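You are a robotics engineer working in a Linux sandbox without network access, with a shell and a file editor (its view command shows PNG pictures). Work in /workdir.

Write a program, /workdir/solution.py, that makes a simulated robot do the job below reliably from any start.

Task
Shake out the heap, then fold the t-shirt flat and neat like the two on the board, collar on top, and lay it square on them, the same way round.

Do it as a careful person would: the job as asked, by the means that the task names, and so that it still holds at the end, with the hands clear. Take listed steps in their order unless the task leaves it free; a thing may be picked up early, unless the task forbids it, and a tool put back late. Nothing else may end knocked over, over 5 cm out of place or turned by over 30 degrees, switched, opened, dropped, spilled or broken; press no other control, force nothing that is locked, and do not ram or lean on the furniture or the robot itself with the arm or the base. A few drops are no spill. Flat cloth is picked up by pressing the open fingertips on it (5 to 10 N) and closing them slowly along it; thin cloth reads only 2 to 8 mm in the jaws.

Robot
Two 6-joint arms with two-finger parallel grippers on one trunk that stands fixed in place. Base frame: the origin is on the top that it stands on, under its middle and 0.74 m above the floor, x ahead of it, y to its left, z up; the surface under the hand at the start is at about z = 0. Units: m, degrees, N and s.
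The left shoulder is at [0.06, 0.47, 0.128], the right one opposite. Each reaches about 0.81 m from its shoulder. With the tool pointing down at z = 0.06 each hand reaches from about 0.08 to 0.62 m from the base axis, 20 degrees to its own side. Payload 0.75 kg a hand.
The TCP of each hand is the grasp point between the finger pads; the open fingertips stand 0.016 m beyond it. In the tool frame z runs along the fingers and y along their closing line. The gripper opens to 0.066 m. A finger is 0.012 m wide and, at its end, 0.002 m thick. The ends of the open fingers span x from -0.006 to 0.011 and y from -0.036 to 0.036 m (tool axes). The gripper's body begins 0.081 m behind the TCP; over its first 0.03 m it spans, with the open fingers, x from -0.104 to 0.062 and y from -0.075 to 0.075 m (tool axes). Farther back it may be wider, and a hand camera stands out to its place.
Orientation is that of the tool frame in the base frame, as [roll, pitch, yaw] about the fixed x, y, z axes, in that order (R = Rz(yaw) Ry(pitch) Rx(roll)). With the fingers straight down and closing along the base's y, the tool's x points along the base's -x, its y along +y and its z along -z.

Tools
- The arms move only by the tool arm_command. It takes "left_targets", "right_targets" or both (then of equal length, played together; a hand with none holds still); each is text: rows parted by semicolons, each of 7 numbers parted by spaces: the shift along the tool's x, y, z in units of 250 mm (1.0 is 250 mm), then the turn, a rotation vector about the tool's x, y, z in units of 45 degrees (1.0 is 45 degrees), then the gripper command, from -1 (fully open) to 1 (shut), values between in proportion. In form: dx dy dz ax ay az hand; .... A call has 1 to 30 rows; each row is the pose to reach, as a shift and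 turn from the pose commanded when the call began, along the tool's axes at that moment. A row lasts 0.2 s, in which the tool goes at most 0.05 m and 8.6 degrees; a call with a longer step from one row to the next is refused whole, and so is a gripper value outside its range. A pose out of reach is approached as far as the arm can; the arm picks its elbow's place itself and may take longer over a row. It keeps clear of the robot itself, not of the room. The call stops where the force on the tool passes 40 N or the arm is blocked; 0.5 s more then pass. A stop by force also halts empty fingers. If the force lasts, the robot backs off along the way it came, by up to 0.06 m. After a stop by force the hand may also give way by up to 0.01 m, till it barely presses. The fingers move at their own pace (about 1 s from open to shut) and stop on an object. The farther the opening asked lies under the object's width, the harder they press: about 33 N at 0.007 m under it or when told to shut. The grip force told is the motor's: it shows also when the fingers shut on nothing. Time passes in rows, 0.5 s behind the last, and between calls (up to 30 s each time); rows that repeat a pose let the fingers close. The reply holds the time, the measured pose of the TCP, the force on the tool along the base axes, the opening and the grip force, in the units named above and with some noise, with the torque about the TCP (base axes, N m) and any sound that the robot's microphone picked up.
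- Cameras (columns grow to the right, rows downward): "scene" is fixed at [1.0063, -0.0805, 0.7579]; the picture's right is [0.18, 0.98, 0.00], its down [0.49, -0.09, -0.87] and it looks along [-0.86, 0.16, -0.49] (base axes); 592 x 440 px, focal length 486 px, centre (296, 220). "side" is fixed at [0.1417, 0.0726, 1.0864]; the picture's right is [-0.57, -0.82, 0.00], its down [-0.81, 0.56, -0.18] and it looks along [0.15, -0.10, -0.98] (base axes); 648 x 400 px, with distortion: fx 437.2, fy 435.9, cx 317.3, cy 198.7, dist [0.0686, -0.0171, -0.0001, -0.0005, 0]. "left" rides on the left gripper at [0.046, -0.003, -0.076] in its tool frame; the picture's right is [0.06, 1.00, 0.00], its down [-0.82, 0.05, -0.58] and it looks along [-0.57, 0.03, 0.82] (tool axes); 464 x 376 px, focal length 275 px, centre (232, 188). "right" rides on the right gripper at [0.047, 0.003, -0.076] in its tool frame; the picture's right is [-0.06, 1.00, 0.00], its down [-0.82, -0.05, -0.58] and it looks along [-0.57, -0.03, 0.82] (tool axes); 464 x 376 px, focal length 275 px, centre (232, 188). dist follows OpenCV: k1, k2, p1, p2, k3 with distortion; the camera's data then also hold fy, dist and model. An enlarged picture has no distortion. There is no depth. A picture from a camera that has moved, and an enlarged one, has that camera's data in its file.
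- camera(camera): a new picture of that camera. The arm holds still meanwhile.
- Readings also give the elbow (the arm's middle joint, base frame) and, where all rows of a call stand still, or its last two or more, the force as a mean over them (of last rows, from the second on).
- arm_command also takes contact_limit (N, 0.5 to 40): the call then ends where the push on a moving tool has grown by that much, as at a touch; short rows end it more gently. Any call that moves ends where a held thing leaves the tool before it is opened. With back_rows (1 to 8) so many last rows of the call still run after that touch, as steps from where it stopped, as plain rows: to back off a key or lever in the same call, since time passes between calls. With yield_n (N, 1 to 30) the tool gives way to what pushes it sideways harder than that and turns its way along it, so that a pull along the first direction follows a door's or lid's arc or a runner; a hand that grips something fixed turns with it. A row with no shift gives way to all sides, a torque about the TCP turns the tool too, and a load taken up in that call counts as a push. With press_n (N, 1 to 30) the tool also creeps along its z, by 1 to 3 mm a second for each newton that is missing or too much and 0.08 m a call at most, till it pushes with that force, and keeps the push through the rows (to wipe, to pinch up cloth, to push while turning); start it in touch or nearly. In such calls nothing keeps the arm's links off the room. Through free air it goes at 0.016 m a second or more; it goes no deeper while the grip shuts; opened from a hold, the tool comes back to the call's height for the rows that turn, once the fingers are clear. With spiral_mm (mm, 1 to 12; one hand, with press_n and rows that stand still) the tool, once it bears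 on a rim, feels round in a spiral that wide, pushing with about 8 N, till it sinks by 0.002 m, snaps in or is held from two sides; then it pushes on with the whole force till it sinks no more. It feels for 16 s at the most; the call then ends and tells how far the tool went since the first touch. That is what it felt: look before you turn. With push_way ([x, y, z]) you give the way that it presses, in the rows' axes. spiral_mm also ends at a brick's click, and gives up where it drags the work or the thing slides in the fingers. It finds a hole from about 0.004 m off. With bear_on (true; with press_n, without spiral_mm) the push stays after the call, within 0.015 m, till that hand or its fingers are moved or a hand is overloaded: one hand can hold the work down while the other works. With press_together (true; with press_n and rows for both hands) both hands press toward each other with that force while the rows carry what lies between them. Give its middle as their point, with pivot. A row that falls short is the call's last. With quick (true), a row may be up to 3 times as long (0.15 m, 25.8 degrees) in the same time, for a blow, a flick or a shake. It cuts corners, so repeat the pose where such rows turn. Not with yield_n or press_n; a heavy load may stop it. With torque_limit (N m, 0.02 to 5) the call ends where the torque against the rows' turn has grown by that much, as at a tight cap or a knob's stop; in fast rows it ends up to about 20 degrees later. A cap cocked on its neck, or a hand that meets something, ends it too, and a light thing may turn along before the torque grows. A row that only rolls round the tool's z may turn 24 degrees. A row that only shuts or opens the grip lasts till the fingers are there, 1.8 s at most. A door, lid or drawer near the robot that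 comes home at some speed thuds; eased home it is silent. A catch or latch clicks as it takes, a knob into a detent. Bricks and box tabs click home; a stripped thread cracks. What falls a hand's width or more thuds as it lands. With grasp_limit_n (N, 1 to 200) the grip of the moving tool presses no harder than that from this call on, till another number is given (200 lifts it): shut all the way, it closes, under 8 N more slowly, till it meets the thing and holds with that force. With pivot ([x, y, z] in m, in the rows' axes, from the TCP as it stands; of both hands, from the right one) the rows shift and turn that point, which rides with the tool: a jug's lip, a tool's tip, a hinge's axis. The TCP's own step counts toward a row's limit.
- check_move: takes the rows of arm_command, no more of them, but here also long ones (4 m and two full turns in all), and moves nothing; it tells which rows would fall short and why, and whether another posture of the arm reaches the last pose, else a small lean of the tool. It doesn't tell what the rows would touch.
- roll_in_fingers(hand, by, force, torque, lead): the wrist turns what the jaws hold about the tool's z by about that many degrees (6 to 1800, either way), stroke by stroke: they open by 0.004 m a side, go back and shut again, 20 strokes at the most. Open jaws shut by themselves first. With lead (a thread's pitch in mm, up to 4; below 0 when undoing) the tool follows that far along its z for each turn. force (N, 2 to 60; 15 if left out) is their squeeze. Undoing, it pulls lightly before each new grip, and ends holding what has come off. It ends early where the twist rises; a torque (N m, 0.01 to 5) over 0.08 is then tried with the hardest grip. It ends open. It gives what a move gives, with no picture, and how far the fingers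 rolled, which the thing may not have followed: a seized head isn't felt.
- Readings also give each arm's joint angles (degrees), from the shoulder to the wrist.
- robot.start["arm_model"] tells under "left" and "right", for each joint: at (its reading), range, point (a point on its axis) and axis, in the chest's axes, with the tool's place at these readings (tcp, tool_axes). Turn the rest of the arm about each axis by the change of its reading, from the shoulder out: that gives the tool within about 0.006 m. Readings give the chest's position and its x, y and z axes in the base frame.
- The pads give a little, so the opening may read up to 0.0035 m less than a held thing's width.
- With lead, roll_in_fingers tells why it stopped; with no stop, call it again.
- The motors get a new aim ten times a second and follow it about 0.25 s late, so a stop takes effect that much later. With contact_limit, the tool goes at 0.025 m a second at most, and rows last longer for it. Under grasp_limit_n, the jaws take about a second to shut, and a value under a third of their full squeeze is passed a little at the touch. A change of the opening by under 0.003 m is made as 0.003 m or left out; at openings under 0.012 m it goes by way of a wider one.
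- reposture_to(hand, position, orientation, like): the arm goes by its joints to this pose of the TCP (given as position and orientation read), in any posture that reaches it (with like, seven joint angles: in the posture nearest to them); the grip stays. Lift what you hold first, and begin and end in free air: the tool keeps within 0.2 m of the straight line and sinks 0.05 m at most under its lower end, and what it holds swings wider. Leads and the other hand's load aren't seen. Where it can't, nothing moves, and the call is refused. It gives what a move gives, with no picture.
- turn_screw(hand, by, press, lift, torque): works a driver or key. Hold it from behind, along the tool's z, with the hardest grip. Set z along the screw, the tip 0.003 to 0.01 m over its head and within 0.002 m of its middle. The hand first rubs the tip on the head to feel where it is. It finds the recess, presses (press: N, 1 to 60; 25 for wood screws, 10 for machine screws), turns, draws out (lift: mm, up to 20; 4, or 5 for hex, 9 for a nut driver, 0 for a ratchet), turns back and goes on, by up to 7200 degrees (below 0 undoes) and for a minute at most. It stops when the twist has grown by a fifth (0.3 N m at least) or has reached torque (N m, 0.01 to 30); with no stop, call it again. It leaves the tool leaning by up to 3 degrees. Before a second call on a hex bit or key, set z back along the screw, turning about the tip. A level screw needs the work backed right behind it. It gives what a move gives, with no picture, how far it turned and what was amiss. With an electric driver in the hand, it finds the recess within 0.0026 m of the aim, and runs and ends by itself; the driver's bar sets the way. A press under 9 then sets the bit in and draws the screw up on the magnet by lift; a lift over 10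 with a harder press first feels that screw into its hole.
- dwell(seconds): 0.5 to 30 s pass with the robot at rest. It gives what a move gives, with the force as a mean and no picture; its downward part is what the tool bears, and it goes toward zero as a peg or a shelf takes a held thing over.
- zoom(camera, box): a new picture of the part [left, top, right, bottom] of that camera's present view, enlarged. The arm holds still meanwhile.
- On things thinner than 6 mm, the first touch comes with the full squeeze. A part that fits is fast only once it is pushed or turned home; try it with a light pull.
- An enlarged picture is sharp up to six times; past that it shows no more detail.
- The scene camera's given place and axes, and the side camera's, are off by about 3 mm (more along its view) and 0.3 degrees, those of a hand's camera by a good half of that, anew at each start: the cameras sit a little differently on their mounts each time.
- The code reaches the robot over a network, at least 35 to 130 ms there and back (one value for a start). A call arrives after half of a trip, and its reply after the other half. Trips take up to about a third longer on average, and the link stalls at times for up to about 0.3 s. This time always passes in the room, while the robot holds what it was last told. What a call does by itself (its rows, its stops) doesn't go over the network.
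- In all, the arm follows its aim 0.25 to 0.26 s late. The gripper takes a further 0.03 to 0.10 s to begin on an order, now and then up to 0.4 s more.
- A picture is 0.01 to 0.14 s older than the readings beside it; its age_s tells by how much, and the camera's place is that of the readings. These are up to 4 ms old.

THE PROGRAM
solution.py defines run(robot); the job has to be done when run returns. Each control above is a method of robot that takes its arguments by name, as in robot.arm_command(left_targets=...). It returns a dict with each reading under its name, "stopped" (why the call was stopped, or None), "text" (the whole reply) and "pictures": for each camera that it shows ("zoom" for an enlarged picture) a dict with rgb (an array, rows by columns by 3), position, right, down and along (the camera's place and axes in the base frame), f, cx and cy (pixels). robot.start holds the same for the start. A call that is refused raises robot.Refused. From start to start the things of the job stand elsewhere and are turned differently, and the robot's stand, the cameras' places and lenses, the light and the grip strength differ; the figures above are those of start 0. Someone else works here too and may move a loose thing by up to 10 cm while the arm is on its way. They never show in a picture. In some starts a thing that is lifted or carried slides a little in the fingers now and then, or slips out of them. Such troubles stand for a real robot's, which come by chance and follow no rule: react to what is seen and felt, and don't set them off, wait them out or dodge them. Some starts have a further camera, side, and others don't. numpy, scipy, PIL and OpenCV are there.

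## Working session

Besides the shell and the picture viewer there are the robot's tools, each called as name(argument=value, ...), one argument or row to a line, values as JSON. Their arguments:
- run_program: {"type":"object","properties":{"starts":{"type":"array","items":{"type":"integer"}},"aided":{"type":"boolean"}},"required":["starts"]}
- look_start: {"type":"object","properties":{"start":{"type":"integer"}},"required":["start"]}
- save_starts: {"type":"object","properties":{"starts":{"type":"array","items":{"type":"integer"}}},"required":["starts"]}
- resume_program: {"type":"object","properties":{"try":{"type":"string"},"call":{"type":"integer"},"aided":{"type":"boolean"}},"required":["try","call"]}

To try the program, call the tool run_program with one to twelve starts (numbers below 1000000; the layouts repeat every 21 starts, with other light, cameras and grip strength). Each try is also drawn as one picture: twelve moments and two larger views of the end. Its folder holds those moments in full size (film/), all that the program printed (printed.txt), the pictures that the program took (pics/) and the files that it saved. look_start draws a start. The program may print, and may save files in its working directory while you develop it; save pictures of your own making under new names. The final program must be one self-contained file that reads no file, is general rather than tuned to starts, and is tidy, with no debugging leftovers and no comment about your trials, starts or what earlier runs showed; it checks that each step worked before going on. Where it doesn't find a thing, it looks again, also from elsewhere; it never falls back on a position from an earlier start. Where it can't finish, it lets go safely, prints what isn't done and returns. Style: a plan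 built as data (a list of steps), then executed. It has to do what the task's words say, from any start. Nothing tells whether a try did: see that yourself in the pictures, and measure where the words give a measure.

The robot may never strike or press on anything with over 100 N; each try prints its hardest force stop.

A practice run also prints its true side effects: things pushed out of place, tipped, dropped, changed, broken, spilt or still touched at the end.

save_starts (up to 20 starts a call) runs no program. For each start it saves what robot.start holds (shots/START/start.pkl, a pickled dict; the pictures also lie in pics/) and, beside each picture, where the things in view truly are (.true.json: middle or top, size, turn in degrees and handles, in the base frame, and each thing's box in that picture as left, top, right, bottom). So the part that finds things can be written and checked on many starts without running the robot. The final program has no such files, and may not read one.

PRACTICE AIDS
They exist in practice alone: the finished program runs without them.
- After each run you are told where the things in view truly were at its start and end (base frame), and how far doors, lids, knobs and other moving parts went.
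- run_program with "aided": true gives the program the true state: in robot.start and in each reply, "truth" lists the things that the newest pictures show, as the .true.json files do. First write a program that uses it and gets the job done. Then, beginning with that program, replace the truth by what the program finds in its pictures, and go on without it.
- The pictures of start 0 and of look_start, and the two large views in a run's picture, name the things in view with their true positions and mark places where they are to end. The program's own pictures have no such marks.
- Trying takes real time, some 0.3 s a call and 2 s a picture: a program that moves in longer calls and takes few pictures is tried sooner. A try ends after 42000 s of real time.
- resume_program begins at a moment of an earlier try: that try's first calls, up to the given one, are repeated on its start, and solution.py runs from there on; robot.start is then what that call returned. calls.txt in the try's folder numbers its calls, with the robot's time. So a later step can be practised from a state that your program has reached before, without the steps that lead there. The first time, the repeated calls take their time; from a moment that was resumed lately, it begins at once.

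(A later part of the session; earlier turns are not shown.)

```bash
cd /workdir; cat src/b_arms.py src/c_eyes.py
```

```text
# Poses. A pose is the place of the fingertips, three angles and the opening of the jaws. The tilt leans
# the fingers away from their shoulder, the lean sideways, and the roll turns the hand about them.
X, Y, Z, TILT, LEAN, ROLL, OPENING = range(7)


def pose(place, tilt=0, lean=0, roll=0, opening=0):
    return np.array([*place, tilt, lean, roll, opening], float)


def changed(old, xy=None, z=None, tilt=None, lean=None, roll=None, opening=None):
    new = old.copy()
    for part, value in zip((np.s_[:2], Z, TILT, LEAN, ROLL, OPENING), (xy, z, tilt, lean, roll, opening)):
        if value is not None:
            new[..., part] = value
    return new


def other(hand):
    return HANDS[hand == 'left']


def azimuth(hand, place):
    return bearing(np.asarray(place)[..., :2] - SHOULDER[hand][:2])


def tool_axes(hand, poses):
    angles = np.column_stack([azimuth(hand, poses), 180 - poses[:, TILT], poses[:, LEAN]])
    roll = Rotation.from_euler('z', poses[:, ROLL, None], degrees=True)
    return (Rotation.from_euler('ZYX', angles, degrees=True) * roll).as_matrix()


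def poses_from(hand, tip, axes, opening):
    """The poses with the fingertips at one place and the given stack of tool axes."""
    own = Rotation.from_euler('z', -azimuth(hand, tip), degrees=True) * Rotation.from_matrix(axes)
    return np.array([pose(tip, wrap(180 - a), b, c, opening) for a, b, c in own.as_euler('YXZ', degrees=True)])


def skeleton(hand, poses):
    """Tool axes, wrist and elbow for each pose, and whether the joints allow it."""
    axes = tool_axes(hand, poses)
    wrist = poses[:, :3] - (HAND + FINGERTIP) * axes[:, :, 2]
    arm = wrist - SHOULDER[hand]
    span = np.linalg.norm(arm, axis=1)
    out = np.linalg.norm(arm[:, :2], axis=1)
    upper = np.arctan2(out, arm[:, 2]) - np.arccos(np.clip((UPPER_ARM ** 2 + span ** 2 - FOREARM ** 2) / (2 * UPPER_ARM * span), -1, 1))
    elbow = SHOULDER[hand] + UPPER_ARM * raised(unit(arm[:, :2]) * np.sin(upper)[:, None], np.cos(upper))
    forearm, hinge = unit(wrist - elbow), unit(np.cross((0, 0, 1), arm))
    along, under, aside = ((way * axes[:, :, 2]).sum(1) for way in (forearm, np.cross(hinge, forearm), hinge))
    bend, twist = np.degrees([np.arccos(along.clip(-1, 1)), abs(np.arctan2(aside, under))])
    ahead = (arm[:, :2] * heading(azimuth(hand, poses))).sum(1)
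    allowed = (span < 0.598) & (span > 0.13) & (ahead > 0.08) & (abs(np.degrees(upper) + 5) < 82) & (bend > 9) & (bend < 121)
    return axes, wrist, elbow, allowed & (twist < 70) & (abs(poses[:, ROLL]) + twist < 165)


def balls(hand, poses):
    """The hand and its arm as balls: their centres for each pose, and their radii."""
    axes, wrist, elbow, _ = skeleton(hand, poses)
    centres = poses[:, None, :3] + np.einsum('nij,kj->nki', axes, HAND_BALLS[:, :3])
    links = [a + (b - a) * share for a, b in ((wrist, elbow), (elbow, SHOULDER[hand])) for share in np.arange(1, 7) / 6]
    return np.concatenate([centres, np.stack(links, 1)], 1), np.r_[HAND_BALLS[:, 3], [0.033] * len(links)]


def clearance(hand, poses, room):
    """The gap that each pose leaves to the robot and to the room: maps of the distance from things, with their heights."""
    centres, radii = balls(hand, poses)
    gaps = [from_segment(centres, a, b) - radii - radius for a, b, radius in MAST]
    centres, radii = centres[:, :len(HAND_BALLS)], HAND_BALLS[:, 3]
    for shoulder in SHOULDER.values():
        gaps.append(from_segment(centres, shoulder * [1, 1, -1], shoulder) - radii - 0.075)
        gaps.append(np.maximum(distance(centres[..., :2], shoulder[:2]) - 0.115, centres[..., 2] - 0.035) - radii)
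    gaps += [np.maximum(lookup(field, centres), centres[..., 2] - height) - radii for field, height in room]
    gaps.append((centres[..., 2] - radii)[:, 2:])
    _, wrist, _, allowed = skeleton(hand, poses)
    return np.where(allowed, np.minimum(np.concatenate(gaps, 1).min(1), 0.592 - distance(wrist, SHOULDER[hand])), -1)


def gap_between(poses):
    """The gap between the two arms, for each pair of their poses."""
    (a, radii), (b, _) = (balls(hand, poses[hand]) for hand in HANDS)
    squares = (a * a).sum(2)[:, :, None] + (b * b).sum(2)[:, None] - 2 * a @ b.transpose(0, 2, 1)
    return (np.sqrt(abs(squares)) - radii[:, None] - radii).min((1, 2))


def leg(poses, speed=0.25, swing=False, rows=1):
    """A stretch of a move: a pose for each moving hand, reached on a line or by a swing round its shoulder."""
    return dict(poses=poses, speed=speed, swing=swing, rows=rows)


SHARES = np.linspace(0, 1, 21)
SHIFTS = np.array([pose((0, 0, 0), tilt, lean) for tilt in range(-56, 81, 8) for lean in range(-36, 37, 12)])


def between(hand, start, end, swing):
    """Poses from start to end that bend round the mast. In a wide swing the arm draws in first, to pass the other arm."""
    poses = changed(start + (end - start) * SHARES[:, None], opening=end[OPENING])
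    centre, angles = SHOULDER[hand][:2], azimuth(hand, [start, end])
    if swing and np.ptp(angles) > 15:
        first, last = distance([start[:2], end[:2]], centre)
        radii = np.interp(SHARES, (0, 0.35, 0.65, 1), (first, min(first, 0.32), min(last, 0.32), last))
        poses[:, :2] = centre + heading(np.interp(SHARES, (0.2, 0.8), angles)) * radii[:, None]
    aside = poses[:, :2] - np.column_stack([np.interp(poses[:, Z], (0.08, 0.58), (0, MAST[1][1][0])), 0 * SHARES])
    gaps = distance(aside, 0)
    poses[:, :2] += unit(aside) * np.maximum(min(gaps[0], gaps[-1], 0.14) - gaps, 0)[:, None]
    return poses


def eased(hand, poses, rivals, room, margin):
    """The poses, tilted and leant as little and as smoothly as it takes to keep in reach and clear of the other arm's."""
    def gaps(own, others):
        return np.minimum(clearance(hand, own, room), gap_between({hand: own, other(hand): others}) - 0.008)

    plain = gaps(poses, rivals)
    short, possible = distance(poses[0, :3], poses[-1, :3]) < 0.05, clearance(hand, poses[-1:], [])[0] > margin - 0.014
    ends_well = possible and (short or plain[-1] > -0.01)
    if ends_well and (short or plain.min() >= min(plain[0], plain[-1], margin) - 0.002):
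        return poses
    trials = poses[1:, None] + SHIFTS
    trials[abs(trials[..., LEAN]) < 6, LEAN] = 0
    lack = np.clip(margin + 0.003 - gaps(trials.reshape(-1, 7), np.repeat(rivals[1:], len(SHIFTS), 0)), 0, 0.06)
    costs = 2000 * lack.reshape(len(trials), -1) + distance(SHIFTS, 0) / 50
    if ends_well:
        trials[-1], costs[-1] = poses[-1], 1000 * distance(SHIFTS, 0)
    changes = (distance(SHIFTS[:, None], SHIFTS) / 12) ** 2
    totals, onward = [changes[distance(SHIFTS, 0).argmin()] + costs[0]], 0
    for cost in costs[1:]:
        totals.append((totals[-1] + changes).min(1) + cost)
    for i in reversed(range(len(costs))):
        best = np.argmin(totals[i] + onward)
        poses[i + 1], onward = trials[i, best], changes[best]
    return poses


def path(start, legs, room, margin):
    """The poses of each hand, row by row, from the start poses on, and the number of the leg that each row belongs to."""
    rows, numbers = {hand: start[hand][None] for hand in HANDS}, [0]
    for number, stretch in enumerate(legs):
        fine = {hand: between(hand, rows[hand][-1], stretch['poses'].get(hand, rows[hand][-1]), stretch['swing']) for hand in HANDS}
        step, turn = min(stretch['speed'] * ROW_TIME, 0.14), np.clip(stretch['speed'] * 50, 7.5, 22)
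        effort = 1e-6
        for hand in stretch['poses']:
            poses = fine[hand] = eased(hand, fine[hand], fine[other(hand)], room, margin)
            turns = Rotation.from_matrix(tool_axes(hand, poses))
            effort = np.maximum(effort, distance(poses[1:, :3], poses[:-1, :3]) / step)
            effort = np.maximum(effort, np.degrees((turns[1:] * turns[:-1].inv()).magnitude()) / turn)
        effort = np.r_[0, effort.cumsum()]
        count = max(stretch['rows'], int(np.ceil(effort[-1] - 0.02)))
        marks = np.arange(1, count + 1) / count * effort[-1]
        for hand in HANDS:
            rows[hand] = np.vstack([rows[hand], np.column_stack([np.interp(marks, effort, part) for part in fine[hand].T])])
        numbers += [number] * count
    return rows, numbers


class Arms:
    """Moves the hands along legs and keeps track of what they were told and where they are."""

    def __init__(self, robot):
        self.robot, self.reading, self.room = robot, robot.start, []
        self.aim = {hand: self.measured(hand) for hand in HANDS}
        for hand in HANDS:
            self.aim[hand][OPENING] = JAWS if self.aim[hand][OPENING] > 0.02 else 0

    def measured(self, hand):
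        axes = Rotation.from_euler('xyz', self.reading[hand + '_orientation'], degrees=True).as_matrix()
        tip = self.reading[hand + '_position'] + FINGERTIP * axes[:, 2]
        return poses_from(hand, tip, axes[None], self.reading[hand + '_opening'])[0]

    def holds(self, hand):
        return self.aim[hand][OPENING] == 0 and self.reading[hand + '_opening'] > EMPTY_JAWS

    def move(self, *legs, **options):
        """Play the legs. Where an arm falls short, go on from there with a wider berth. Hands that press keep their poses."""
        for margin in [-np.inf] if 'press_n' in options else [0.012, 0.03, 0.045]:
            rows, numbers = path(self.aim, legs, self.room, margin)
            rows = {hand: rows[hand] for hand in HANDS if any(hand in stretch['poses'] for stretch in legs)}
            done = self.play(rows, options)
            if done == len(numbers) - 1:
                return
            off = sum(distance(poses[done:, :3], self.aim[hand][:3]) for hand, poses in rows.items())
            legs = legs[numbers[min(done + off.argmin() + 1, len(numbers) - 1)]:]
        raise Trouble('a move fell short')

    def play(self, rows, options):
        """Send the rows in as few calls as may be. Tells how many were surely reached."""
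        turns = [Rotation.from_matrix(tool_axes(hand, poses)) for hand, poses in rows.items()]
        first, total = 0, len(turns[0]) - 1
        while first < total:
            last = min(first + 30, total)
            while any((turn[first:last + 1] * turn[first].inv()).magnitude().max() > 2.9 for turn in turns):
                last -= 1
            if not self.send({hand: poses[first:last + 1] for hand, poses in rows.items()}, options):
                break
            first = last
        return first

    def send(self, rows, options):
        targets, quick = {}, False
        for hand, poses in rows.items():
            axes = tool_axes(hand, poses)
            shifts = (poses[:, :3] - FINGERTIP * axes[:, :, 2] - poses[0, :3] + FINGERTIP * axes[0, :, 2]) @ axes[0]
            turns = Rotation.from_matrix(axes[0].T @ axes)
            quick |= distance(shifts[1:], shifts[:-1]).max() > 0.0495 or (turns[1:] * turns[:-1].inv()).magnitude().max() > 0.148
            table = np.column_stack([shifts / 0.25, turns.as_rotvec() * 4 / np.pi, 1 - 2 * poses[:, OPENING] / JAWS])[1:]
            targets[hand + '_targets'] = '; '.join(' '.join(f'{value:.5f}' for value in row) for row in table)
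        try:
            self.reading = self.robot.arm_command(**targets, **options, **({'quick': True} if quick else {}))
        except self.robot.Refused as refusal:
            raise Trouble(f'a move was refused: {refusal}')
        stopped, pressed = self.reading['stopped'], 'press_n' in options
        lag = max(distance(self.measured(hand)[:3], poses[-1, :3]) for hand, poses in rows.items())
        short = lag > (0.02 if 'out of reach' in self.reading['text'] else 0.08) and not pressed
        for hand, poses in rows.items():
            self.aim[hand] = poses[-1].copy()
            if stopped or short or pressed:
                self.aim[hand][:OPENING] = self.measured(hand)[:OPENING]
            if stopped or short:
                self.aim[hand][OPENING] = poses[np.argmin(distance(poses[:, :3], self.aim[hand][:3])), OPENING]
        require(not stopped, f'a move was stopped: {stopped}')
        return not short
def project(picture, points):
    offset = points - np.asarray(picture['position'])
    depth = np.maximum(offset @ picture['along'], 1e-3)
    x, y = offset @ picture['right'] / depth, offset @ picture['down'] / depth
    if picture.get('dist') is not None:
        k1, k2, p1, p2, k3 = picture['dist']
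        r = np.minimum(x * x + y * y, 1.5)
        scale = 1 + k1 * r + k2 * r ** 2 + k3 * r ** 3
        x, y = x * scale + 2 * p1 * x * y + p2 * (r + 2 * x * x), y * scale + p1 * (r + 2 * y * y) + 2 * p2 * x * y
    return picture['f'] * x + picture['cx'], picture.get('fy', picture['f']) * y + picture['cy']


class Sight:
    """A picture laid out on the map at some height, with its light and tint measured against the table's."""

    def __init__(self, picture, height, robot_balls):
        self.eye, self.height = np.asarray(picture['position']), height
        rows, columns = picture['rgb'].shape[:2]
        screen = np.zeros((rows, columns), np.uint8)
        for centre, radius in robot_balls:
            depth = (centre - self.eye) @ picture['along']
            if depth > 0.02:
                cv2.circle(screen, [int(w) for w in project(picture, centre)], int(picture['f'] * (radius + 0.03) / depth), 1, -1)
        u, v = (np.clip(w - 0.5, -1, 4000).astype(np.float32) for w in project(picture, raised(GRID, height)))
        self.seen = (u > 1) & (u < columns - 2) & (v > 1) & (v < rows - 2)
        image = cv2.remap(picture['rgb'].astype(np.float32), u, v, cv2.INTER_LINEAR, borderMode=cv2.BORDER_REPLICATE)
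        image = cv2.GaussianBlur(image, (0, 0), 0.8) + 4
        near = image[self.seen & (distance(GRID, 0) < 0.4)]
        white = np.median(near[near.min(1) >= np.percentile(near.min(1), 60)], 0) if len(near) else np.full(3, 150)
        shade = np.log(image / white)
        self.light = shade.mean(2)
        self.tint = shade - self.light[..., None]
        self.strength = np.linalg.norm(self.tint, axis=2)
        dull = (self.light < -0.45) & (self.strength < 0.35)
        self.clear = self.seen & ~grown(dull & (cv2.remap(screen, u, v, cv2.INTER_NEAREST) > 0), 0.006)

    def coloured(self, tint):
        share = self.tint @ tint / (tint @ tint)
        off = np.linalg.norm(self.tint - share[..., None] * tint, axis=2)
        return self.seen & (share > 0.38) & (off < 0.45 * share * np.linalg.norm(tint)) & (self.light > -2.2)

    def behind(self, pile, margin):
        """The part of the map that the pile hides, with a margin round it."""
        rays = np.vstack([raised(corners(pile, FOLDED + 2 * margin), z) for z in (0.01, PILE_TOP + 2 * THICKNESS)]) - self.eye
        places = self.eye[:2] + rays[:, :2] * ((self.height - self.eye[2]) / rays[:, 2:])
        return painted(cv2.convexHull(places.astype(np.float32))[:, 0])

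    def bare_table(self):
        """The smooth grey surface round the robot's foot."""
        plain = self.seen & (self.strength < 0.075) & (abs(self.light + 0.08) < 0.4)
        for field, blur, limit in ((self.light, 0.9, 0.011), (self.tint[..., 0] - self.tint[..., 2], 2.0, 0.006)):
            plain &= np.hypot(*np.gradient(cv2.GaussianBlur(field, (0, 0), blur))) < limit
        labels, _ = ndimage.label(depth_in(~grown(~grown(plain, 0.003), 0.003)) > 0.014)
        return grown(np.isin(labels, labels[distance(GRID, 0) < 0.22]) & (labels > 0), 0.021)


def closed(mask, by):
    """The mask with its narrow gaps and small holes filled."""
    labels, _ = ndimage.label(depth_in(grown(mask, by)) <= by)
    return mask | (labels == 0) | (np.bincount(labels.ravel()) * CELL ** 2 < 0.006)[labels]


def blobs(mask, least):
    labels, count = ndimage.label(mask)
    return [labels == i for i in 1 + np.flatnonzero(np.bincount(labels.ravel())[1:] * CELL ** 2 > least)]


def outline(mask):
    contours, _ = cv2.findContours(mask.astype(np.uint8), cv2.RETR_EXTERNAL, cv2.CHAIN_APPROX_NONE)
    return ORIGIN + CELL * max(contours, key=len)[:, 0, ::-1]


class View:
    """The shirt as it lies: where there is cloth, where its print shows, and where there is surely none."""

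    def __init__(self, cloth, marks, known, room, height):
        self.cloth, self.marks, self.bare, self.room, self.height = cloth, marks, known & (room > 0) & ~cloth, room, height
        self.middle, self.depth = GRID[cloth].mean(0), depth_in(cloth)


def fused(sights, masks, gap=0):
    """The first camera has its say wherever it has a clear view; the next fills in. Hidden strips are bridged."""
    mask, known = np.zeros((2, CELLS, CELLS), bool)
    for sight, own in zip(sights, masks):
        mask |= own & ~known
        known |= sight.clear
    return closed(mask | (closed(mask, 0.06) & ~known), gap) if gap else mask


class Eyes:
    """Keeps the map of the table and finds the shirt on it."""

    def __init__(self, robot, arms):
        self.robot, self.arms, self.pile = robot, arms, None
        self.cameras = [name for name in ('side', 'scene') if name in robot.start['pictures']]

    def sight(self, camera, height=0.005):
        body = [(centre, radius) for a, b, radius in MAST for centre in np.linspace(a, b, 14)]
        for hand in HANDS:
            centres, radii = balls(hand, self.arms.measured(hand)[None])
            body += zip(centres[0], radii)
        return Sight(self.robot.camera(camera=camera)['pictures'][camera], height, body)

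    def survey(self):
        """Learn the free table, the cloth's tint and which cloth is the heap."""
        sights = [self.sight(camera) for camera in self.cameras]
        table = largest(fused(sights, [sight.bare_table() for sight in sights], 0.012) | (distance(GRID, 0) < 0.1))
        if area(table) < 0.1:
            raise Trouble('the table is not seen')
        self.top = hull(table)
        inner = depth_in(self.top) > 0.03
        vivid = np.vstack([sight.tint[inner & sight.seen & (sight.light > -1.6) & (sight.strength > 0.4)] for sight in sights])
        if len(vivid) * CELL ** 2 < 0.003:
            raise Trouble('no cloth is seen')
        self.tint = np.median(vivid, 0)
        cloth = fused(sights, [sight.coloured(self.tint) for sight in sights])
        things = [blob for blob in blobs(closed(cloth, 0.008), 0.004) if area(blob & inner) > 0.004]
        if not things:
            raise Trouble('no heap is seen')
        heap = min(things, key=lambda blob: distance(GRID[blob].mean(0), SHOULDER['right'][:2]))
        self.elsewhere = grown(np.any([np.zeros_like(heap), *blobs(cloth & ~heap, 0.001)], 0), 0.015)
        table = closed(table | (grown(heap, 0.05) & self.top), 0.012) & (distance(GRID, 0) > MAST[0][2])
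        self.room, self.sweep = depth_in(table), depth_in(table | ~inner)
        self.arms.room = [(self.sweep, CLUTTER)]

    def note_pile(self, pile):
        self.pile = pile
        free = (self.arms.room[0][0] > 0) | (distance(GRID, pile.origin) < 0.27)
        self.arms.room = [(depth_in(free), CLUTTER), (depth_in(~painted(corners(pile, FOLDED))), PILE_TOP - 0.01)]

    def has_moved(self, view):
        """Whether the table now shows where the view has cloth."""
        return area(self.look(view.height).bare & (view.depth > 0.012)) > 0.0015

    def look(self, height=0.005):
        sights = [self.sight(camera, height) for camera in self.cameras]
        for sight in sights if self.pile else ():
            sight.seen &= ~sight.behind(self.pile, 0.012)
            sight.clear &= sight.seen
        known = np.any([sight.clear for sight in sights], 0)
        cloth = fused(sights, [sight.coloured(self.tint) & ~self.elsewhere for sight in sights], 0.008)
        cloth = largest(cloth, cloth & self.top)
        if area(cloth) < 0.004:
            raise Trouble('the shirt is not seen')
        white = fused(sights, [sight.clear & (sight.light > -0.45) & (sight.strength < 0.2) for sight in sights])
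        return View(cloth, white & (depth_in(cloth & (self.room > 0.012)) > 0.008), known, self.room, height)
```

```bash
cd /workdir; cat dev/shim.py dev/build.py dev/ed.py; ls shots | tr '\n' ' '
```

```text
# ---- development shim
import json, sys, time, traceback
_run, _LOG, _T0 = run, open('log.txt', 'w'), time.time()
def say(*a): print(*a, file=_LOG, flush=True)
def r3(v, n=3): return np.round(np.asarray(v, float), n).tolist()
class TimeUp(BaseException): pass
class Logged:
    def __init__(s, robot):
        s.r, s.start, s.Refused, s.n, s.cpu, s.t, s.last = robot, robot.start, robot.Refused, 0, time.process_time(), 0, robot.start
    def __getattr__(s, name):
        def call(**k):
            if time.time() - _T0 > CAP * 60 and not FINISHING[0]: raise TimeUp()
            cpu = time.process_time() - s.cpu; s.n += 1
            try: r = getattr(s.r, name)(**k)
            except s.Refused as e: s.n -= 1; say('REFUSED', name, e); raise
            finally: s.cpu = time.process_time()
            s.t = r.get('time_s', s.t); s.last = r
            where = '/'.join(f.name for f in traceback.extract_stack()[:-1] if f.name not in ('run', 'call', 'send', 'move', '<module>', 'w', '<listcomp>', 'co2', 'p2'))
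            where = where.split('/')[-3:]
            o = f"[{s.n} t={s.t:.1f} w={time.time()-_T0:.0f} cpu={cpu:.2f}] {name} {'/'.join(where)} " + ' '.join(f'{a}={v.count(";")+1 if a.endswith("targets") else v}' for a, v in k.items())
            for cam, p in (r.get('pictures') or {}).items() if name in ('camera', 'zoom') else ():
                cam = cam if name == 'camera' else 'z' + k['camera']
                cv2.imwrite(f'my{s.n:03d}_{cam}.png', p['rgb'][..., ::-1]); json.dump({a: np.asarray(v).tolist() for a, v in p.items() if a != 'rgb'}, open(f'my{s.n:03d}_{cam}.json', 'w'))
            if r.get('stopped'): o += f" STOP={r['stopped']}"
            for h in HANDS:
                if h + '_targets' in k:
                    o += f"\n     {h[0]} p={r[h+'_position']} o={r[h+'_orientation']} F={r[h+'_contact_force']} op={r[h+'_opening']} gf={r[h+'_grip_force']} q={[round(q) for q in r[h+'_joint angles']]}"
            if name == 'arm_command':
                extra = [l for l in r['text'].splitlines() if not l.startswith(('left_', 'right_', 'time_s', 'chest')) and l.strip()]
                if extra: o += '\n     TEXT ' + ' | '.join(extra)[:400]
            say(o)
            for t in r.get('truth') or []:
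                if t['name'].endswith('t-shirt') and 'own_corners' in t and (name not in ('camera', 'zoom') or k['camera'] != 'side'):
                    say('     TRUTH', json.dumps({a: t.get(a) for a in ('own_corners', 'neck', 'top_z', 'lies_open')}))
            return r
        return call
FINISHING = [False]
def run(robot):
    G = globals()
    c = robot.start['pictures']['scene']['position'] if 'scene' in robot.start.get('pictures', {}) else (0, 0)
    V = VARIANTS.get((round(float(c[0]), 3), round(float(c[1]), 3)), {}); G.update(V); say('variant', V); print('variant', V)
    R = Logged(robot)
    for t in robot.start.get('truth') or []: say('START', t)
    def snap():
        if SNAP: R.camera(camera='scene')
    def after(cls, name, fn):
        old = getattr(cls, name)
        def w(self, *a, **k):
            o = old(self, *a, **k); fn(self, o, *a); return o
        setattr(cls, name, w)
    def sent(self, o, rows, options):
        for h, p in rows.items(): say(f'     {h[0]} aim={r3(p[-1,:3])} {r3(p[-1,3:6],0)} got={r3(self.measured(h)[:3])} {r3(self.measured(h)[3:6],0)}')
    after(Arms, 'send', sent)
    after(Hands, 'hoist', lambda *a: snap())
    def closeup(cam, points):
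        P = robot.start['pictures'].get(cam)
        if P is None or not SNAP: return
        u, v = project(P, np.asarray(points, float)); h, w = P['rgb'].shape[:2]
        box = [int(max(u.min(), 0)), int(max(v.min(), 0)), int(min(u.max(), w - 1)), int(min(v.max(), h - 1))]
        if box[2] - box[0] > 20 and box[3] - box[1] > 20:
            with contextlib.suppress(R.Refused): R.zoom(camera=cam, box=box)
    def carried(self, o, *a):
        if sys._getframe(2).f_code.co_name in ('lay', 'trail', 'put_down'): return
        P = [self.arms.aim[h][:3] for h in HANDS]
        closeup('scene', [p * (1, 1, k) + (x, y, 0.05 * k) for p in P for k in (0, 1) for x in (-.16, .16) for y in (-.12, .12)])
    after(Hands, 'carry', carried)
    def portrait(s, near=True):
        p = s.eyes.pile
        for cam in ('side', 'scene'): closeup(cam, [raised(c, z) for c in corners(p, BOARD + 0.08) for z in (0, 0.09)])
        if SNAP and near:
            with contextlib.suppress(Trouble): s.glimpse(p, 0.1, 0.1, 0.27)
            for t in R.last.get('truth') or []: say('  NOW', t)
    after(Job, 'put_back', lambda s, o: s.board.top > PILE_TOP and portrait(s.board))
    before0 = Board.pat
    def pat2(s, *a):
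        s.hands.park(); portrait(s, near=False); return before0(s, *a)
    Board.pat = pat2
    after(Job, 'measure_piece', lambda s, o: closeup('side', [raised(s.piece.place((a, b)), 0) for a in (-.3, .3) for b in (-.04, .29)]))
    after(Shirt, '__init__', lambda s, o, *a: say(f'  SHIRT n={R.n} o={r3(s.origin)} a={s.angle:.1f} up={s.face_up} shown={s.shown:.2f} lack={s.lacking:.2f} cov={s.covered:.2f} stray={s.stray:.2f} open={s.is_open()}'))
    after(Job, 'survey', lambda s, o: say('  SITES', *[f'{r3(f.origin)} {f.angle}' for f in (s.runway, s.berth, s.pocket)]))
    co = G['cheapest_of']
    def co2(plans, *m):
        why = []
        def p2(plan, *c):
            tag = plan.__name__ + ':' + ','.join('-' if a is None else ('H' if a.is_hem else 'q' if a.is_square else 'o') if isinstance(a, Tip) else str(a) for a in c)
            try: o = plan(*c); why.append((round(float(o[0]), 1), tag)); return o
            except Trouble as e: why.append((999, tag + ' ' + str(e)[-12:])); raise
        try: return co([(p2, *p) for p in plans], *m)
        finally: say('  CHOICE', sys._getframe(1).f_code.co_name, sorted(why)[:4], [w[1] for w in why if w[0] == 999 and ('side' in w[1] or 'H,H' in w[1])][:4])
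    G['cheapest_of'] = co2
    def before(cls, name, fn):
        old = getattr(cls, name)
        def w(self, *a, **k):
            fn(self, *a); return old(self, *a, **k)
        setattr(cls, name, w)
    before(Job, 'lay', lambda s, kind, landing, *a: say(f"  LAY n={R.n} t={R.t:.0f} {kind} {a[:3]}"))
    bm = Job.by_middle
    def bm2(s):
        try: return bm(s)
        except Trouble as e: say('  MIDDLE', e); raise
    Job.by_middle = bm2
    def piled(s, o, p):
        if TRUE and 'truth' in R.last and not any('board' in t['name'] for t in R.last['truth']): sys._getframe(2).f_locals['self'].glimpse(p, 0.1, 0.2, 0.27)
        T = sorted((t for t in R.last.get('truth') or [] if 'own_corners' not in t and 'tub' not in t['name']), key=lambda t: -t['centre'][2])
        say(f'  PILE n={R.n} {r3(p.origin)} {p.angle:.1f}', *[f"| {t['name'][:1]} {r3((p.origin - t['centre'][:2]) * 1000, 0)} {wrap(p.angle - t['yaw'] - 90):.0f}" for t in T])
    after(Eyes, 'note_pile', piled)
    after(Board, 'handling', lambda s, o, k, fr: say(f'  STROKE ({-s.strokes.hitches[k].imag:.2f},{s.strokes.hitches[k].real:.2f}) {s.strokes.ways[k]:.0f}x{len(fr)-1} -> {r3(fr[-1].origin)} {fr[-1].angle:.1f}'))
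    bo = G['borders']
    def bo2(v, f, axis, lines):
        o = bo(v, f, axis, lines); say(f'  BORDERS n={R.n} axis={axis} {r3(np.asarray(o)[:, ::max(len(lines) // 3, 1)])}'); return o
    G['borders'] = bo2
    after(Job, 'measure_piece', lambda s, o: say(f'  PIECE {r3(s.piece.origin)} {s.piece.angle:.1f} length={s.length:.3f}'))
    def judged(s, o):
        say(f'  JUDGE n={R.n} shown={o[0] / PRINT_AREA:.2f} off={r3(o[1])} turn={o[2]:.1f} jut={o[3]:.3f}'); portrait(s)
    after(Board, 'judge', judged)
    req = G['require']
    def soft(c, m):
        if not c and sys._getframe(1).f_code.co_name in SOFT: say('  SOFT', m); print('soft:', m)
        else: req(c, m)
    G['require'] = soft
    def staged(name, fn):
        def w(job):
            say(f'== {name} t={R.t:.0f} n={R.n}')
            try: fn(job)
            except Trouble as e:
                say('  TROUBLE', e, '/'.join(f'{f.name}:{f.lineno}' for f in traceback.extract_tb(e.__traceback__)[1:])); print(f't={R.t:.0f} n={R.n}', end=' '); snap(); raise
        return w
    new = {fn: staged(name, getattr(Job, fn.__name__)) for name, fn, _ in PLAN}
    PLAN[:] = [(name, new[fn], new[back]) for name, fn, back in PLAN]
    try: _run(R)
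    except TimeUp: print('TIME UP'); say('TIME UP')
    except Exception: say(traceback.format_exc()); print(traceback.format_exc()[-600:])
    FINISHING[0] = True
    for cam in robot.start['pictures']:
        if cam in ('side', 'scene'): R.camera(camera=cam)
    print(f't={R.t:.0f} calls={R.n} wall={(time.time()-_T0)/60:.0f} min')
"""python dev/build.py final | dev CAP=.. SOFT=.. [start:K=V,K=V ...]"""
import sys,os,pickle
src='\n\n\n'.join(open('/workdir/src/'+f).read().strip('\n') for f in sorted(os.listdir('/workdir/src')) if f.endswith('.py'))+'\n'
if sys.argv[1]!='final':
    o=dict(CAP=150,SOFT=(),SNAP=True,TRUE=False); V={}
    for a in sys.argv[2:]:
        if a.split(':')[0].isdigit():
            n,v=a.split(':',1); c=pickle.load(open(f'/workdir/shots/{n}/start.pkl','rb'))['pictures']['scene']['position']
            V[round(float(c[0]),3),round(float(c[1]),3)]=eval(f'dict({v})')
        else: k,v=a.split('=',1); o[k]=eval(v)
    src+=open('/workdir/dev/shim.py').read()+''.join(f'{k} = {v!r}\n' for k,v in o.items())+f'VARIANTS = {V!r}\n'
open('/workdir/solution.py','w').write(src); compile(src,'solution.py','exec'); print(len(src.splitlines()),'lines')
def sub(f,a,b):
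    s=open('/workdir/src/'+f).read(); assert s.count(a)==1,(f,a,s.count(a)); open('/workdir/src/'+f,'w').write(s.replace(a,b))
def cut(f,a,b,new):
    s=open('/workdir/src/'+f).read(); i=s.index(a); j=s.index(b,i) if b else len(s); open('/workdir/src/'+f,'w').write(s[:i]+new+s[j:])
A,B,C,D,E,F,G='a_base.py b_arms.py c_eyes.py d_shape.py e_hands.py f_board.py g_job.py'.split()
0 1 10 100 100001 1001 11 12 12345 13 14 15 16 17 18 19 2 20 2002 21 22 23 23456 234567 24 25 257 26 27 28 29 3 30 31 32 33 3333 34 345678 35 36 37 38 39 4 41 43 45678 456789 47 5 5004 51 54 567890 58 6 678901 7 7777 77777 789012 8 890123 9 999999 
```

```bash
cd /workdir/tmp; cat z3.py; python z3.py 019/65 019/67 019/69 019/70 019/71 019/72 019/74 019/75 019/77 019/78 019/80 019/81 2>&1 | cut -c1-220
```

```text
from zl import *
from scipy.spatial.transform import Rotation as Ro
f=lambda q:','.join(str(int(x)) for x in q)
for a in sys.argv[1:]:
    run=a.replace('/','_start'); TR,got,ev,W,T=parse(run); B=blocks(run); F=None
    for n,b in B.items():
        m=re.search(r'PIECE (\[.*?\]) (\S+) length=(\S+)',b)
        if m: ang=float(m[2]); F=fr(np.array(eval(m[1])),ang); L=m[3]
        if 'pinch' in W[n] and 'press_n' in b and F:
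            t0=TR[max(k for k in TR if k<n)]; op=re.findall(r'op=(\S+) gf=(\S+)',b); Fz=[eval(x)[2] for x in re.findall(r'F=(\[.*?\])',b)]
            o=[Ro.from_euler('xyz',eval(x),degrees=True).as_matrix() for x in re.findall(r' o=(\[.*?\]) F',b)]
            tw=[round((np.degrees(np.arctan2(r[1,1],r[0,1]))-ang+180)%180-90) for r in o]; ln=[round(np.degrees(np.arccos(-r[2,2]))) for r in o]
            k=next((k for k in B if k>n and k<n+4 and ' zoom ' in B[k][:60]),None)
            if k:
                l,r=got[k]['l'],got[k]['r']; Gf=fr(l[:2],np.degrees(np.arctan2(*(r-l)[1::-1]))); t=TR[k]; h=[Gf(np.array(q)-(0,0,l[2])) for q in t['own_corners']]
                print(a,n,'BAD ' if h[1][1]<30 else 'good','L',L,'op',*[f'{float(x)*1000:.1f}/{float(g):.0f}' for x,g in op],'>',*[f'{float(x)*1000:.1f}' for x in re.findall(r'op=(\S+)',B[k-1])],'Fz',Fz,'tw',tw,'ln',ln,'l',f(F(got[n]['l'])),'r',f(F(got[n]['r'])),'hemR',f(F(t0['own_corners'][1])),'>',f(h[1]))
            F=None
019/65 296 good L 0.251 op 5.9/6 4.3/33 > 1.9 3.8 Fz [8.4, 8.4] tw [15, 0] ln [1, 19] l 95,26,1 r 92,148,2 hemR 120,240,5 > 34,184,-87
019/67 145 BAD  L 0.244 op 2.2/21 2.7/22 > 2.2 2.4 Fz [7.6, 9.3] tw [30, 30] ln [10, 0] l 96,26,7 r 89,152,3 hemR 132,227,2 > -54,-51,-280
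019/69 118 good L 0.246 op 7.0/4 5.0/19 > 2.2 4.7 Fz [8.9, 8.3] tw [30, 0] ln [18, 1] l 96,28,2 r 88,153,8 hemR 201,127,1 > -3,118,-131
019/70 120 BAD  L 0.235 op 6.6/5 3.5/10 > 2.3 3.5 Fz [9.3, 8.8] tw [30, 0] ln [9, 9] l 97,25,3 r 88,152,6 hemR 145,244,9 > -22,-38,-268
019/70 308 good L 0.249 op 4.3/7 6.6/5 > 3.1 3.5 Fz [8.6, 7.7] tw [29, 30] ln [19, 9] l 94,30,2 r 87,151,6 hemR 114,219,2 > 20,157,-91
019/71 125 BAD  L 0.259 op 2.5/10 6.5/4 > 2.3 2.9 Fz [9.8, 8.7] tw [30, 0] ln [9, 9] l 96,27,4 r 88,151,4 hemR 132,248,12 > -99,-48,-263
019/71 404 good L 0.266 op 5.9/4 5.0/22 > 2.9 4.9 Fz [9.1, 8.3] tw [29, 0] ln [18, 0] l 96,30,4 r 91,154,5 hemR 143,241,8 > 46,160,-96
019/72 192 BAD  L 0.257 op 2.5/10 5.3/4 > 2.3 2.7 Fz [9.6, 10.1] tw [30, 30] ln [18, 9] l 96,24,5 r 88,155,6 hemR 147,237,2 > -34,-46,-263
019/72 397 good L 0.251 op 3.5/4 4.0/33 > 2.0 3.8 Fz [9.0, 9.2] tw [30, 0] ln [10, 10] l 91,27,5 r 88,149,7 hemR 127,216,2 > 16,164,-108
019/74 108 BAD  L 0.255 op 2.7/22 7.0/4 > 2.4 3.0 Fz [8.7, 10.5] tw [44, -15] ln [1, 28] l 93,24,4 r 85,150,9 hemR 146,256,2 > 9,-90,-263
019/74 341 BAD  L 0.259 op 6.0/2 3.7/9 > 2.1 3.4 Fz [9.4, 8.7] tw [45, -16] ln [1, 19] l 94,26,5 r 86,150,8 hemR 125,265,2 > -55,-75,-267
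019/74 515 good L 0.248 op 3.9/22 4.3/22 > 3.5 3.9 Fz [7.8, 9.6] tw [-1, -16] ln [19, 19] l 95,28,5 r 87,150,8 hemR 122,244,2 > 24,161,-134
019/77 108 BAD  L 0.253 op 3.1/8 3.1/22 > 2.8 3.1 Fz [9.1, 9.9] tw [15, 0] ln [1, 18] l 93,28,7 r 90,151,3 hemR 110,247,3 > -43,-104,-262
019/78 122 BAD  L 0.257 op 5.1/3 3.1/24 > 2.0 3.1 Fz [8.3, 9.1] tw [15, 0] ln [1, 18] l 100,19,7 r 88,151,2 hemR 140,231,2 > -86,-32,-276
019/78 343 good L 0.248 op 5.9/4 8.2/6 > 2.0 5.1 Fz [8.7, 8.2] tw [15, 0] ln [1, 18] l 99,21,7 r 92,150,2 hemR 139,233,10 > 13,179,-66
019/80 144 good L 0.266 op 5.0/29 5.0/29 > 4.3 4.7 Fz [7.8, 8.2] tw [30, 0] ln [9, 9] l 95,25,5 r 88,150,3 hemR 113,237,2 > 34,183,-93
019/81 117 good L 0.246 op 3.3/31 3.6/31 > 2.6 2.6 Fz [8.6, 7.8] tw [14, 31] ln [19, 9] l 94,29,6 r 88,149,3 hemR 132,255,4 > 37,120,-136
019/81 291 good L 0.244 op 3.6/13 5.0/4 > 3.3 2.6 Fz [8.8, 8.9] tw [15, 30] ln [19, 9] l 94,29,7 r 89,151,3 hemR 173,209,11 > -11,128,-97
```

```bash
cd /workdir/tmp; cat pb.py; python pb.py 019/65 019/67 019/69 019/70 019/77 019/78 019/80 019/81 2>&1 | cut -c1-230; cat er.py; python er.py 019/65 019/69 019/70 019/78 019/80 019/81 | cut -c1-250
```

```text
"""put-back strokes: neck and hidden corners in the fitted pile frame after each stroke"""
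from zl import *
f=lambda q:','.join(str(int(x)) for x in q[:2])
for a in sys.argv[1:]:
    run=a.replace('/','_start'); TR,got,ev,W,T=parse(run); B=blocks(run); j=[n for n in B if 'JUDGE' in B[n]][-1]; st=''; Fs=[]; print(a)
    n0=max(n for n in B if n<j and 'PILE n' in B[n]); prev=None
    for n in [n0]+[n for n in B if n>j]:
        b=B[n]
        if 'press_n' in b: Fs=eval(re.search(r'F=(\[.*?\])',b)[1]); z=got[n]['l'][2]
        m=re.search(r'PILE n=\d+ (\[.*?\]) (\S+)',b)
        if m:
            F=fr(np.array(eval(m[1])),float(m[2])); t=TR[max(k for k in TR if k<=max(n,j))]
            print('  ',st,'|',Fs and f'z{z*1000:.0f} F{np.hypot(*Fs[:2]):.0f}/{Fs[2]:.0f}',m[1],m[2],'neck',f(F(t['neck'])),'c',*[f(F(q)) for q in t['own_corners']])
        for m in re.finditer(r'STROKE (.*)',b): st=m[1]
019/65
    | [] [0.016, 0.183] -1.3 neck 10,103 c 60,30 6,36 -36,-39 7,4
   (-0.07,0.08) 165x13 -> [-0.14, 0.162] 25.6 | z52 F7/8 [-0.151, 0.175] 19.8 neck 10,103 c 61,29 7,34 -36,-40 7,3
   (-0.07,0.08) 120x8 -> [-0.221, 0.222] 40.0 | z50 F7/10 [-0.218, 0.219] 30.9 neck -2,100 c 50,26 -4,29 -46,-45 -3,-2
   (-0.07,-0.08) 225x8 -> [-0.228, 0.136] 51.2 | z49 F10/7 [-0.229, 0.152] 45.7 neck 8,93 c 59,23 5,28 -32,-52 4,-1
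019/67
    | [] [0.003, 0.172] -4.2 neck 6,102 c 126,-19 6,-128 -33,-25 31,52
   (-0.00,0.08) 165x11 -> [-0.155, 0.209] 2.2 | z58 F7/9 [-0.134, 0.186] 8.3 neck 5,102 c 111,-24 -25,-115 -50,-7 20,54
   (-0.07,0.00) 180x13 -> [-0.288, 0.126] 34.0 | z69 F11/10 [-0.302, 0.102] 13.6 neck 0,117 c 113,-5 -18,-104 -48,-1 19,69
   (-0.07,0.08) 135x7 -> [-0.371, 0.126] 31.4 | z64 F10/10 [-0.378, 0.11] 31.8 neck 12,131 c 105,-16 -40,-93 -53,13 23,72
   (0.07,0.08) 15x4 -> [-0.342, 0.142] 40.1 | z60 F8/7 [-0.354, 0.137] 32.6 neck 9,146 c 115,-27 -28,-108 -43,0 31,62
019/69
    | [] [0.01, 0.165] -1.0 neck -12,124 c -41,70 -37,5 -50,-14 19,0
   (0.07,0.08) 105x2 -> [-0.002, 0.189] 2.0 | z52 F8/8 [-0.005, 0.19] 1.2 neck -9,135 c -37,81 -33,16 -46,-4 23,11
   (-0.07,0.08) 165x10 -> [-0.126, 0.175] 21.9 | z53 F7/8 [-0.12, 0.19] 12.0 neck -19,123 c -41,59 -31,8 -43,-11 24,8
   (-0.07,0.00) 165x8 -> [-0.222, 0.186] 27.3 | z52 F9/9 [-0.207, 0.185] 16.9 neck -33,112 c -45,56 -33,1 -43,-19 24,6
019/70
    | [] [0.017, 0.187] -5.7 neck -23,108 c 48,67 9,55 -29,4 37,-55
   (-0.07,0.00) 180x13 -> [-0.147, 0.167] 20.0 | z55 F9/10 [-0.16, 0.152] 9.3 neck -25,113 c 45,70 5,58 -33,9 30,-52
   (-0.00,0.08) 120x7 -> [-0.231, 0.206] 23.0 | z53 F5/9 [-0.224, 0.197] 15.1 neck -36,119 c 37,73 -1,58 -36,10 30,-50
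   (-0.07,0.08) 135x7 -> [-0.293, 0.22] 32.9 | z53 F8/9 [-0.291, 0.213] 23.0 neck -46,102 c 30,60 -7,44 -40,-6 28,-62
019/77
    | [] [0.017, 0.184] 1.2 neck 4,74 c 143,-84 -49,-164 -54,-29 12,-6
   (-0.07,0.08) 165x13 -> [-0.137, 0.157] 28.1 | z57 F8/8 [-0.166, 0.154] 19.6 neck 1,93 c 129,-73 -70,-134 -62,-4 5,14
   (-0.07,0.08) 135x10 -> [-0.268, 0.172] 45.0 | z61 F10/10 [-0.283, 0.173] 31.8 neck -1,93 c 134,-70 -61,-140 -60,-10 5,11
   (0.07,-0.08) 300x6 -> [-0.225, 0.147] 46.9 | z66 F8/9 [-0.22, 0.129] 44.6 neck 0,110 c 132,-56 -63,-128 -62,7 4,28
   (-0.00,0.08) 90x3 -> [-0.246, 0.153] 51.4 | z61 F6/9 [-0.256, 0.164] 47.5 neck -2,106 c 136,-56 -51,-134 -61,1 5,25
019/78
    | [] [0.003, 0.175] -2.9 neck 3,114 c 40,92 47,85 -35,18 28,6
   (-0.07,0.00) 165x13 -> [-0.162, 0.198] 21.9 | z61 F9/10 [-0.153, 0.181] 12.0 neck -12,117 c 27,97 32,90 -46,20 18,11
   (-0.07,0.08) 150x9 -> [-0.252, 0.18] 33.5 | z60 F9/11 [-0.255, 0.182] 23.0 neck -8,117 c 30,96 36,90 -42,19 23,10
   (0.07,-0.08) 300x6 -> [-0.203, 0.147] 38.1 | z63 F9/9 [-0.18, 0.138] 34.3 neck -12,115 c 25,95 31,89 -46,16 19,8
   (-0.07,-0.08) 195x5 -> [-0.224, 0.096] 44.6 | z66 F14/9 [-0.232, 0.101] 40.1 neck -15,114 c 23,93 29,88 -48,16 16,7
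019/80
    | [] [0.007, 0.171] -3.6 neck 17,65 c -34,94 29,81 -9,-39 54,-17
   (-0.07,0.00) 165x13 -> [-0.158, 0.196] 21.2 | z58 F8/10 [-0.138, 0.181] 11.4 neck -10,64 c -36,107 15,93 -17,-36 48,-5
   (-0.07,0.00) 165x9 -> [-0.254, 0.176] 28.6 | z60 F10/10 [-0.25, 0.161] 19.3 neck -11,65 c -38,107 13,94 -16,-36 49,-1
   (-0.07,0.08) 135x11 -> [-0.362, 0.179] 47.3 | z59 F9/11 [-0.374, 0.165] 35.1 neck -17,70 c -45,110 7,99 -17,-33 46,3
   (0.07,0.08) 45x5 -> [-0.369, 0.217] 47.9 | z57 F7/9 [-0.365, 0.217] 42.3 neck -17,69 c -46,107 3,99 -17,-36 45,1
   (-0.07,0.08) 165x4 -> [-0.401, 0.185] 50.6 | z59 F12/9 [-0.409, 0.176] 46.5 neck -18,60 c -47,96 1,89 -18,-45 44,-8
   (0.07,0.00) 315x4 -> [-0.353, 0.176] 52.1 | z61 F10/9 [-0.361, 0.183] 49.6 neck -16,60 c -45,97 4,90 -16,-43 43,-9
019/81
    | [] [0.028, 0.187] -3.8 neck -11,96 c 38,35 14,40 -17,-27 41,-41
   (-0.07,0.08) 165x12 -> [-0.117, 0.177] 21.1 | z58 F8/11 [-0.125, 0.179] 8.2 neck -24,96 c 32,48 7,49 -23,-12 35,-26
   (-0.07,0.08) 150x11 -> [-0.246, 0.18] 34.5 | z57 F9/10 [-0.27, 0.184] 20.7 neck -26,101 c 33,51 7,51 -20,-12 38,-24
   (0.07,0.08) 30x7 -> [-0.221, 0.244] 37.4 | z57 F6/8 [-0.228, 0.221] 30.9 neck -37,105 c 33,34 5,51 -21,-16 32,-46
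   (-0.07,0.08) 150x4 -> [-0.271, 0.21] 40.4 | z57 F10/11 [-0.283, 0.2] 37.9 neck -35,112 c 35,40 6,57 -19,-10 33,-40
   (0.07,0.00) 15x3 -> [-0.262, 0.233] 43.6 | z62 F9/9 [-0.249, 0.232] 42.0 neck -35,104 c 32,34 4,50 -21,-16 30,-47
from zl import *
f=lambda q:','.join(str(int(x)) for x in q)
for a in sys.argv[1:]:
    run=a.replace('/','_start'); TR,got,ev,W,T=parse(run); B=blocks(run); P=None
    for n,b in B.items():
        m=re.search(r'PIECE (\[.*?\]) (\S+) length=(\S+)',b)
        if m: F=fr(np.array(eval(m[1])),float(m[2])); L=m[3]; pn=None
        m=re.search(r'PILE n=\d+ (\[.*?\]) (\S+)',b)
        if m: P=(np.array(eval(m[1])),float(m[2]))
        if 'pinch' in W[n] and 'press_n' in b: pn=n
        if 'fold_sides/carry' in W[n] or 'lay_on_pile/carry' in W[n]: ln=n
        if 'NOW' in b and pn and 'folded' in b and 'own_corners' in b:
            Ts=[eval(l[6:]) for l in b.splitlines() if l.startswith('  NOW')]; fo=sorted([t for t in Ts if 'folded' in t['name']],key=lambda t:-t['centre'][2])[0]; sh=[t for t in Ts if 'own_corners' in t][0]
            bo=[t for t in Ts if 'board' in t['name']]
            Q=fr(np.array(fo['centre'][:2]),fo['yaw']+90); c=np.array([Q(q[:2]) for q in sh['corners']]); lo=c[c[:,1]<0]; lo=lo[np.argsort(lo[:,0])]; pn0=pn; pn=None
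            if abs(Q(sh['own_corners'][1][:2])[1])>0 and sh['own_corners'][1][2]<.04 or sh['own_corners'][0][2]<.04: continue
            print(a,'L',L,'fit',f(Q(P[0])),round(P[1]-fo['yaw']-90,1),'board',bo and f(Q(bo[0]['centre'][:2])),'| pinch',f(F(got[pn0]['l'][:2])),f(F(got[pn0]['r'][:2])),'| lay',f(Q(got[ln]['l'])),f(Q(got[ln]['r'])),'| fold pred',int(Q(got[ln]['l'])[1]-F(got[pn0]['l'])[1]),'is',*[f(q) for q in lo],'neck',f(Q(sh['neck'][:2])))
019/65 L 0.251 fit -5,-7 -1.3 board 0,0 | pinch 95,26 92,148 | lay 72,-114,70 78,15,74 | fold pred -140 is -70,-146 83,-133 neck 7,96
019/69 L 0.246 fit -1,-3 1.0 board -2,-1 | pinch 96,28 88,153 | lay 84,-102,71 80,32,71 | fold pred -130 is -89,-138 94,-130 neck -15,121
019/70 L 0.249 fit -4,1 -0.7 board -2,0 | pinch 94,30 87,151 | lay 78,-102,72 79,28,72 | fold pred -132 is -69,-137 91,-124 neck -26,109
019/78 L 0.248 fit -4,4 -0.9 board -6,-2 | pinch 99,21 92,150 | lay 76,-98,72 78,35,72 | fold pred -119 is -96,-108 71,-115 neck 1,118
019/80 L 0.266 fit -1,3 -0.6 board 0,0 | pinch 95,25 88,150 | lay 81,-109,70 82,20,72 | fold pred -134 is -94,-119 90,-133 neck 16,68
019/81 L 0.244 fit -2,-2 -1.8 board -2,-2 | pinch 94,29 89,151 | lay 78,-102,72 82,23,81 | fold pred -131 is -80,-154 97,-139 neck -10,95
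```

```bash
cd /workdir/tmp; cat lk.py | head -30; ls ../runs/019_start78/ | tr '\n' ' ' | cut -c1-600; ls ../runs/019_start78/my*left.png ../runs/019_start69/my*left.png ../runs/019_start70/my*left.png ../runs/019_start81/my*left.png  ../runs/019_start65/my*left.png| tr '\n' ' '
```

```text
"""lk.py RUN lanes: LOOKOUT pictures rectified into the (true if known) pile frame"""
from res import *
ims=[]; px=int(os.environ.get('PX',300)); N=int(os.environ.get('N',5))
for s in sys.argv[2:]:
    run=f'{sys.argv[1]}_start{s}'; C=calls(run); L=open(f'/workdir/runs/{run}/log.txt').read(); P=piles(run)
    for c in C:
        if c[1]=='left' and 'judge' in c[2]:
            _,o,ang=[p for p in P if p[0]<=c[0]][-1]
            im=pic(c[4])['rgb']; M=cv2.getRotationMatrix2D((236,232),float(os.environ.get('ROT',-50)),px/260); M[:,2]+=np.array([px/2-236,px/2-232])
            im=cv2.warpAffine(im,M,(px,px),flags=cv2.INTER_CUBIC)
            m=re.search(rf'JUDGE n={c[0]} shown=(\S+) .*jut=(\S+)',L)
            cv2.putText(im,f"{s}:{c[0]} "+(f'j{m[2]}' if m else '-'),(2,13),0,.5,(0,0,255),2); ims.append(im)
cv2.imwrite('o.png',tile(ims,N)[...,::-1])
calls.txt film film.png log.txt my002_side.json my002_side.png my003_scene.json my003_scene.png my004_side.json my004_side.png my005_scene.json my005_scene.png my007_side.json my007_side.png my008_scene.json my008_scene.png my011_scene.json my011_scene.png my013_side.json my013_side.png my014_scene.json my014_scene.png my019_scene.json my019_scene.png my021_side.json my021_side.png my022_scene.json my022_scene.png my023_side.json my023_side.png my024_scene.json my024_scene.png my028_scene.json my028_scene.png my030_side.json my030_side.png my031_scene.json my031_scene.png my035_scene.json my03
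../runs/019_start65/my238_left.png ../runs/019_start65/my240_left.png ../runs/019_start65/my245_left.png ../runs/019_start65/my247_left.png ../runs/019_start65/my249_left.png ../runs/019_start65/my313_left.png ../runs/019_start65/my317_left.png ../runs/019_start65/my336_left.png ../runs/019_start65/my338_left.png ../runs/019_start65/my340_left.png ../runs/019_start65/my350_left.png ../runs/019_start65/my352_left.png ../runs/019_start65/my354_left.png ../runs/019_start65/my358_left.png ../runs/019_start65/my363_left.png ../runs/019_start69/my084_left.png ../runs/019_start69/my086_left.png ../runs/019_start69/my134_left.png ../runs/019_start69/my138_left.png ../runs/019_start69/my166_left.png ../runs/019_start69/my171_left.png ../runs/019_start70/my072_left.png ../runs/019_start70/my074_left.png ../runs/019_start70/my137_left.png ../runs/019_start70/my141_left.png ../runs/019_start70/my274_left.png ../runs/019_start70/my276_left.png ../runs/019_start70/my325_left.png ../runs/019_start70/my329_left.png ../runs/019_start70/my358_left.png ../runs/019_start70/my363_left.png ../runs/019_start78/my067_left.png ../runs/019_start78/my069_left.png ../runs/019_start78/my139_left.png ../runs/019_start78/my177_left.png ../runs/019_start78/my179_left.png ../runs/019_start78/my181_left.png ../runs/019_start78/my285_left.png ../runs/019_start78/my287_left.png ../runs/019_start78/my360_left.png ../runs/019_start78/my364_left.png ../runs/019_start78/my398_left.png ../runs/019_start78/my403_left.png ../runs/019_start81/my075_left.png ../runs/019_start81/my077_left.png ../runs/019_start81/my134_left.png ../runs/019_start81/my138_left.png ../runs/019_start81/my243_left.png ../runs/019_start81/my245_left.png ../runs/019_start81/my308_left.png ../runs/019_start81/my312_left.png ../runs/019_start81/my352_left.png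 ../runs/019_start81/my357_left.png 
```

```bash
cd /workdir/tmp; python - <<'E'
import cv2,numpy as np
R='/workdir/runs/019_start'
P=[('65',317),('69',138),('70',329),('81',312),('65',358),('69',166),('70',358),('81',352)]
ims=[cv2.imread(f'{R}{s}/my{n:03d}_left.png')[20:320,60:400] for s,n in P]
cv2.imwrite('o.png',np.vstack([np.hstack(ims[:4]),np.hstack(ims[4:])]))
E
```

```text
(no output)
```

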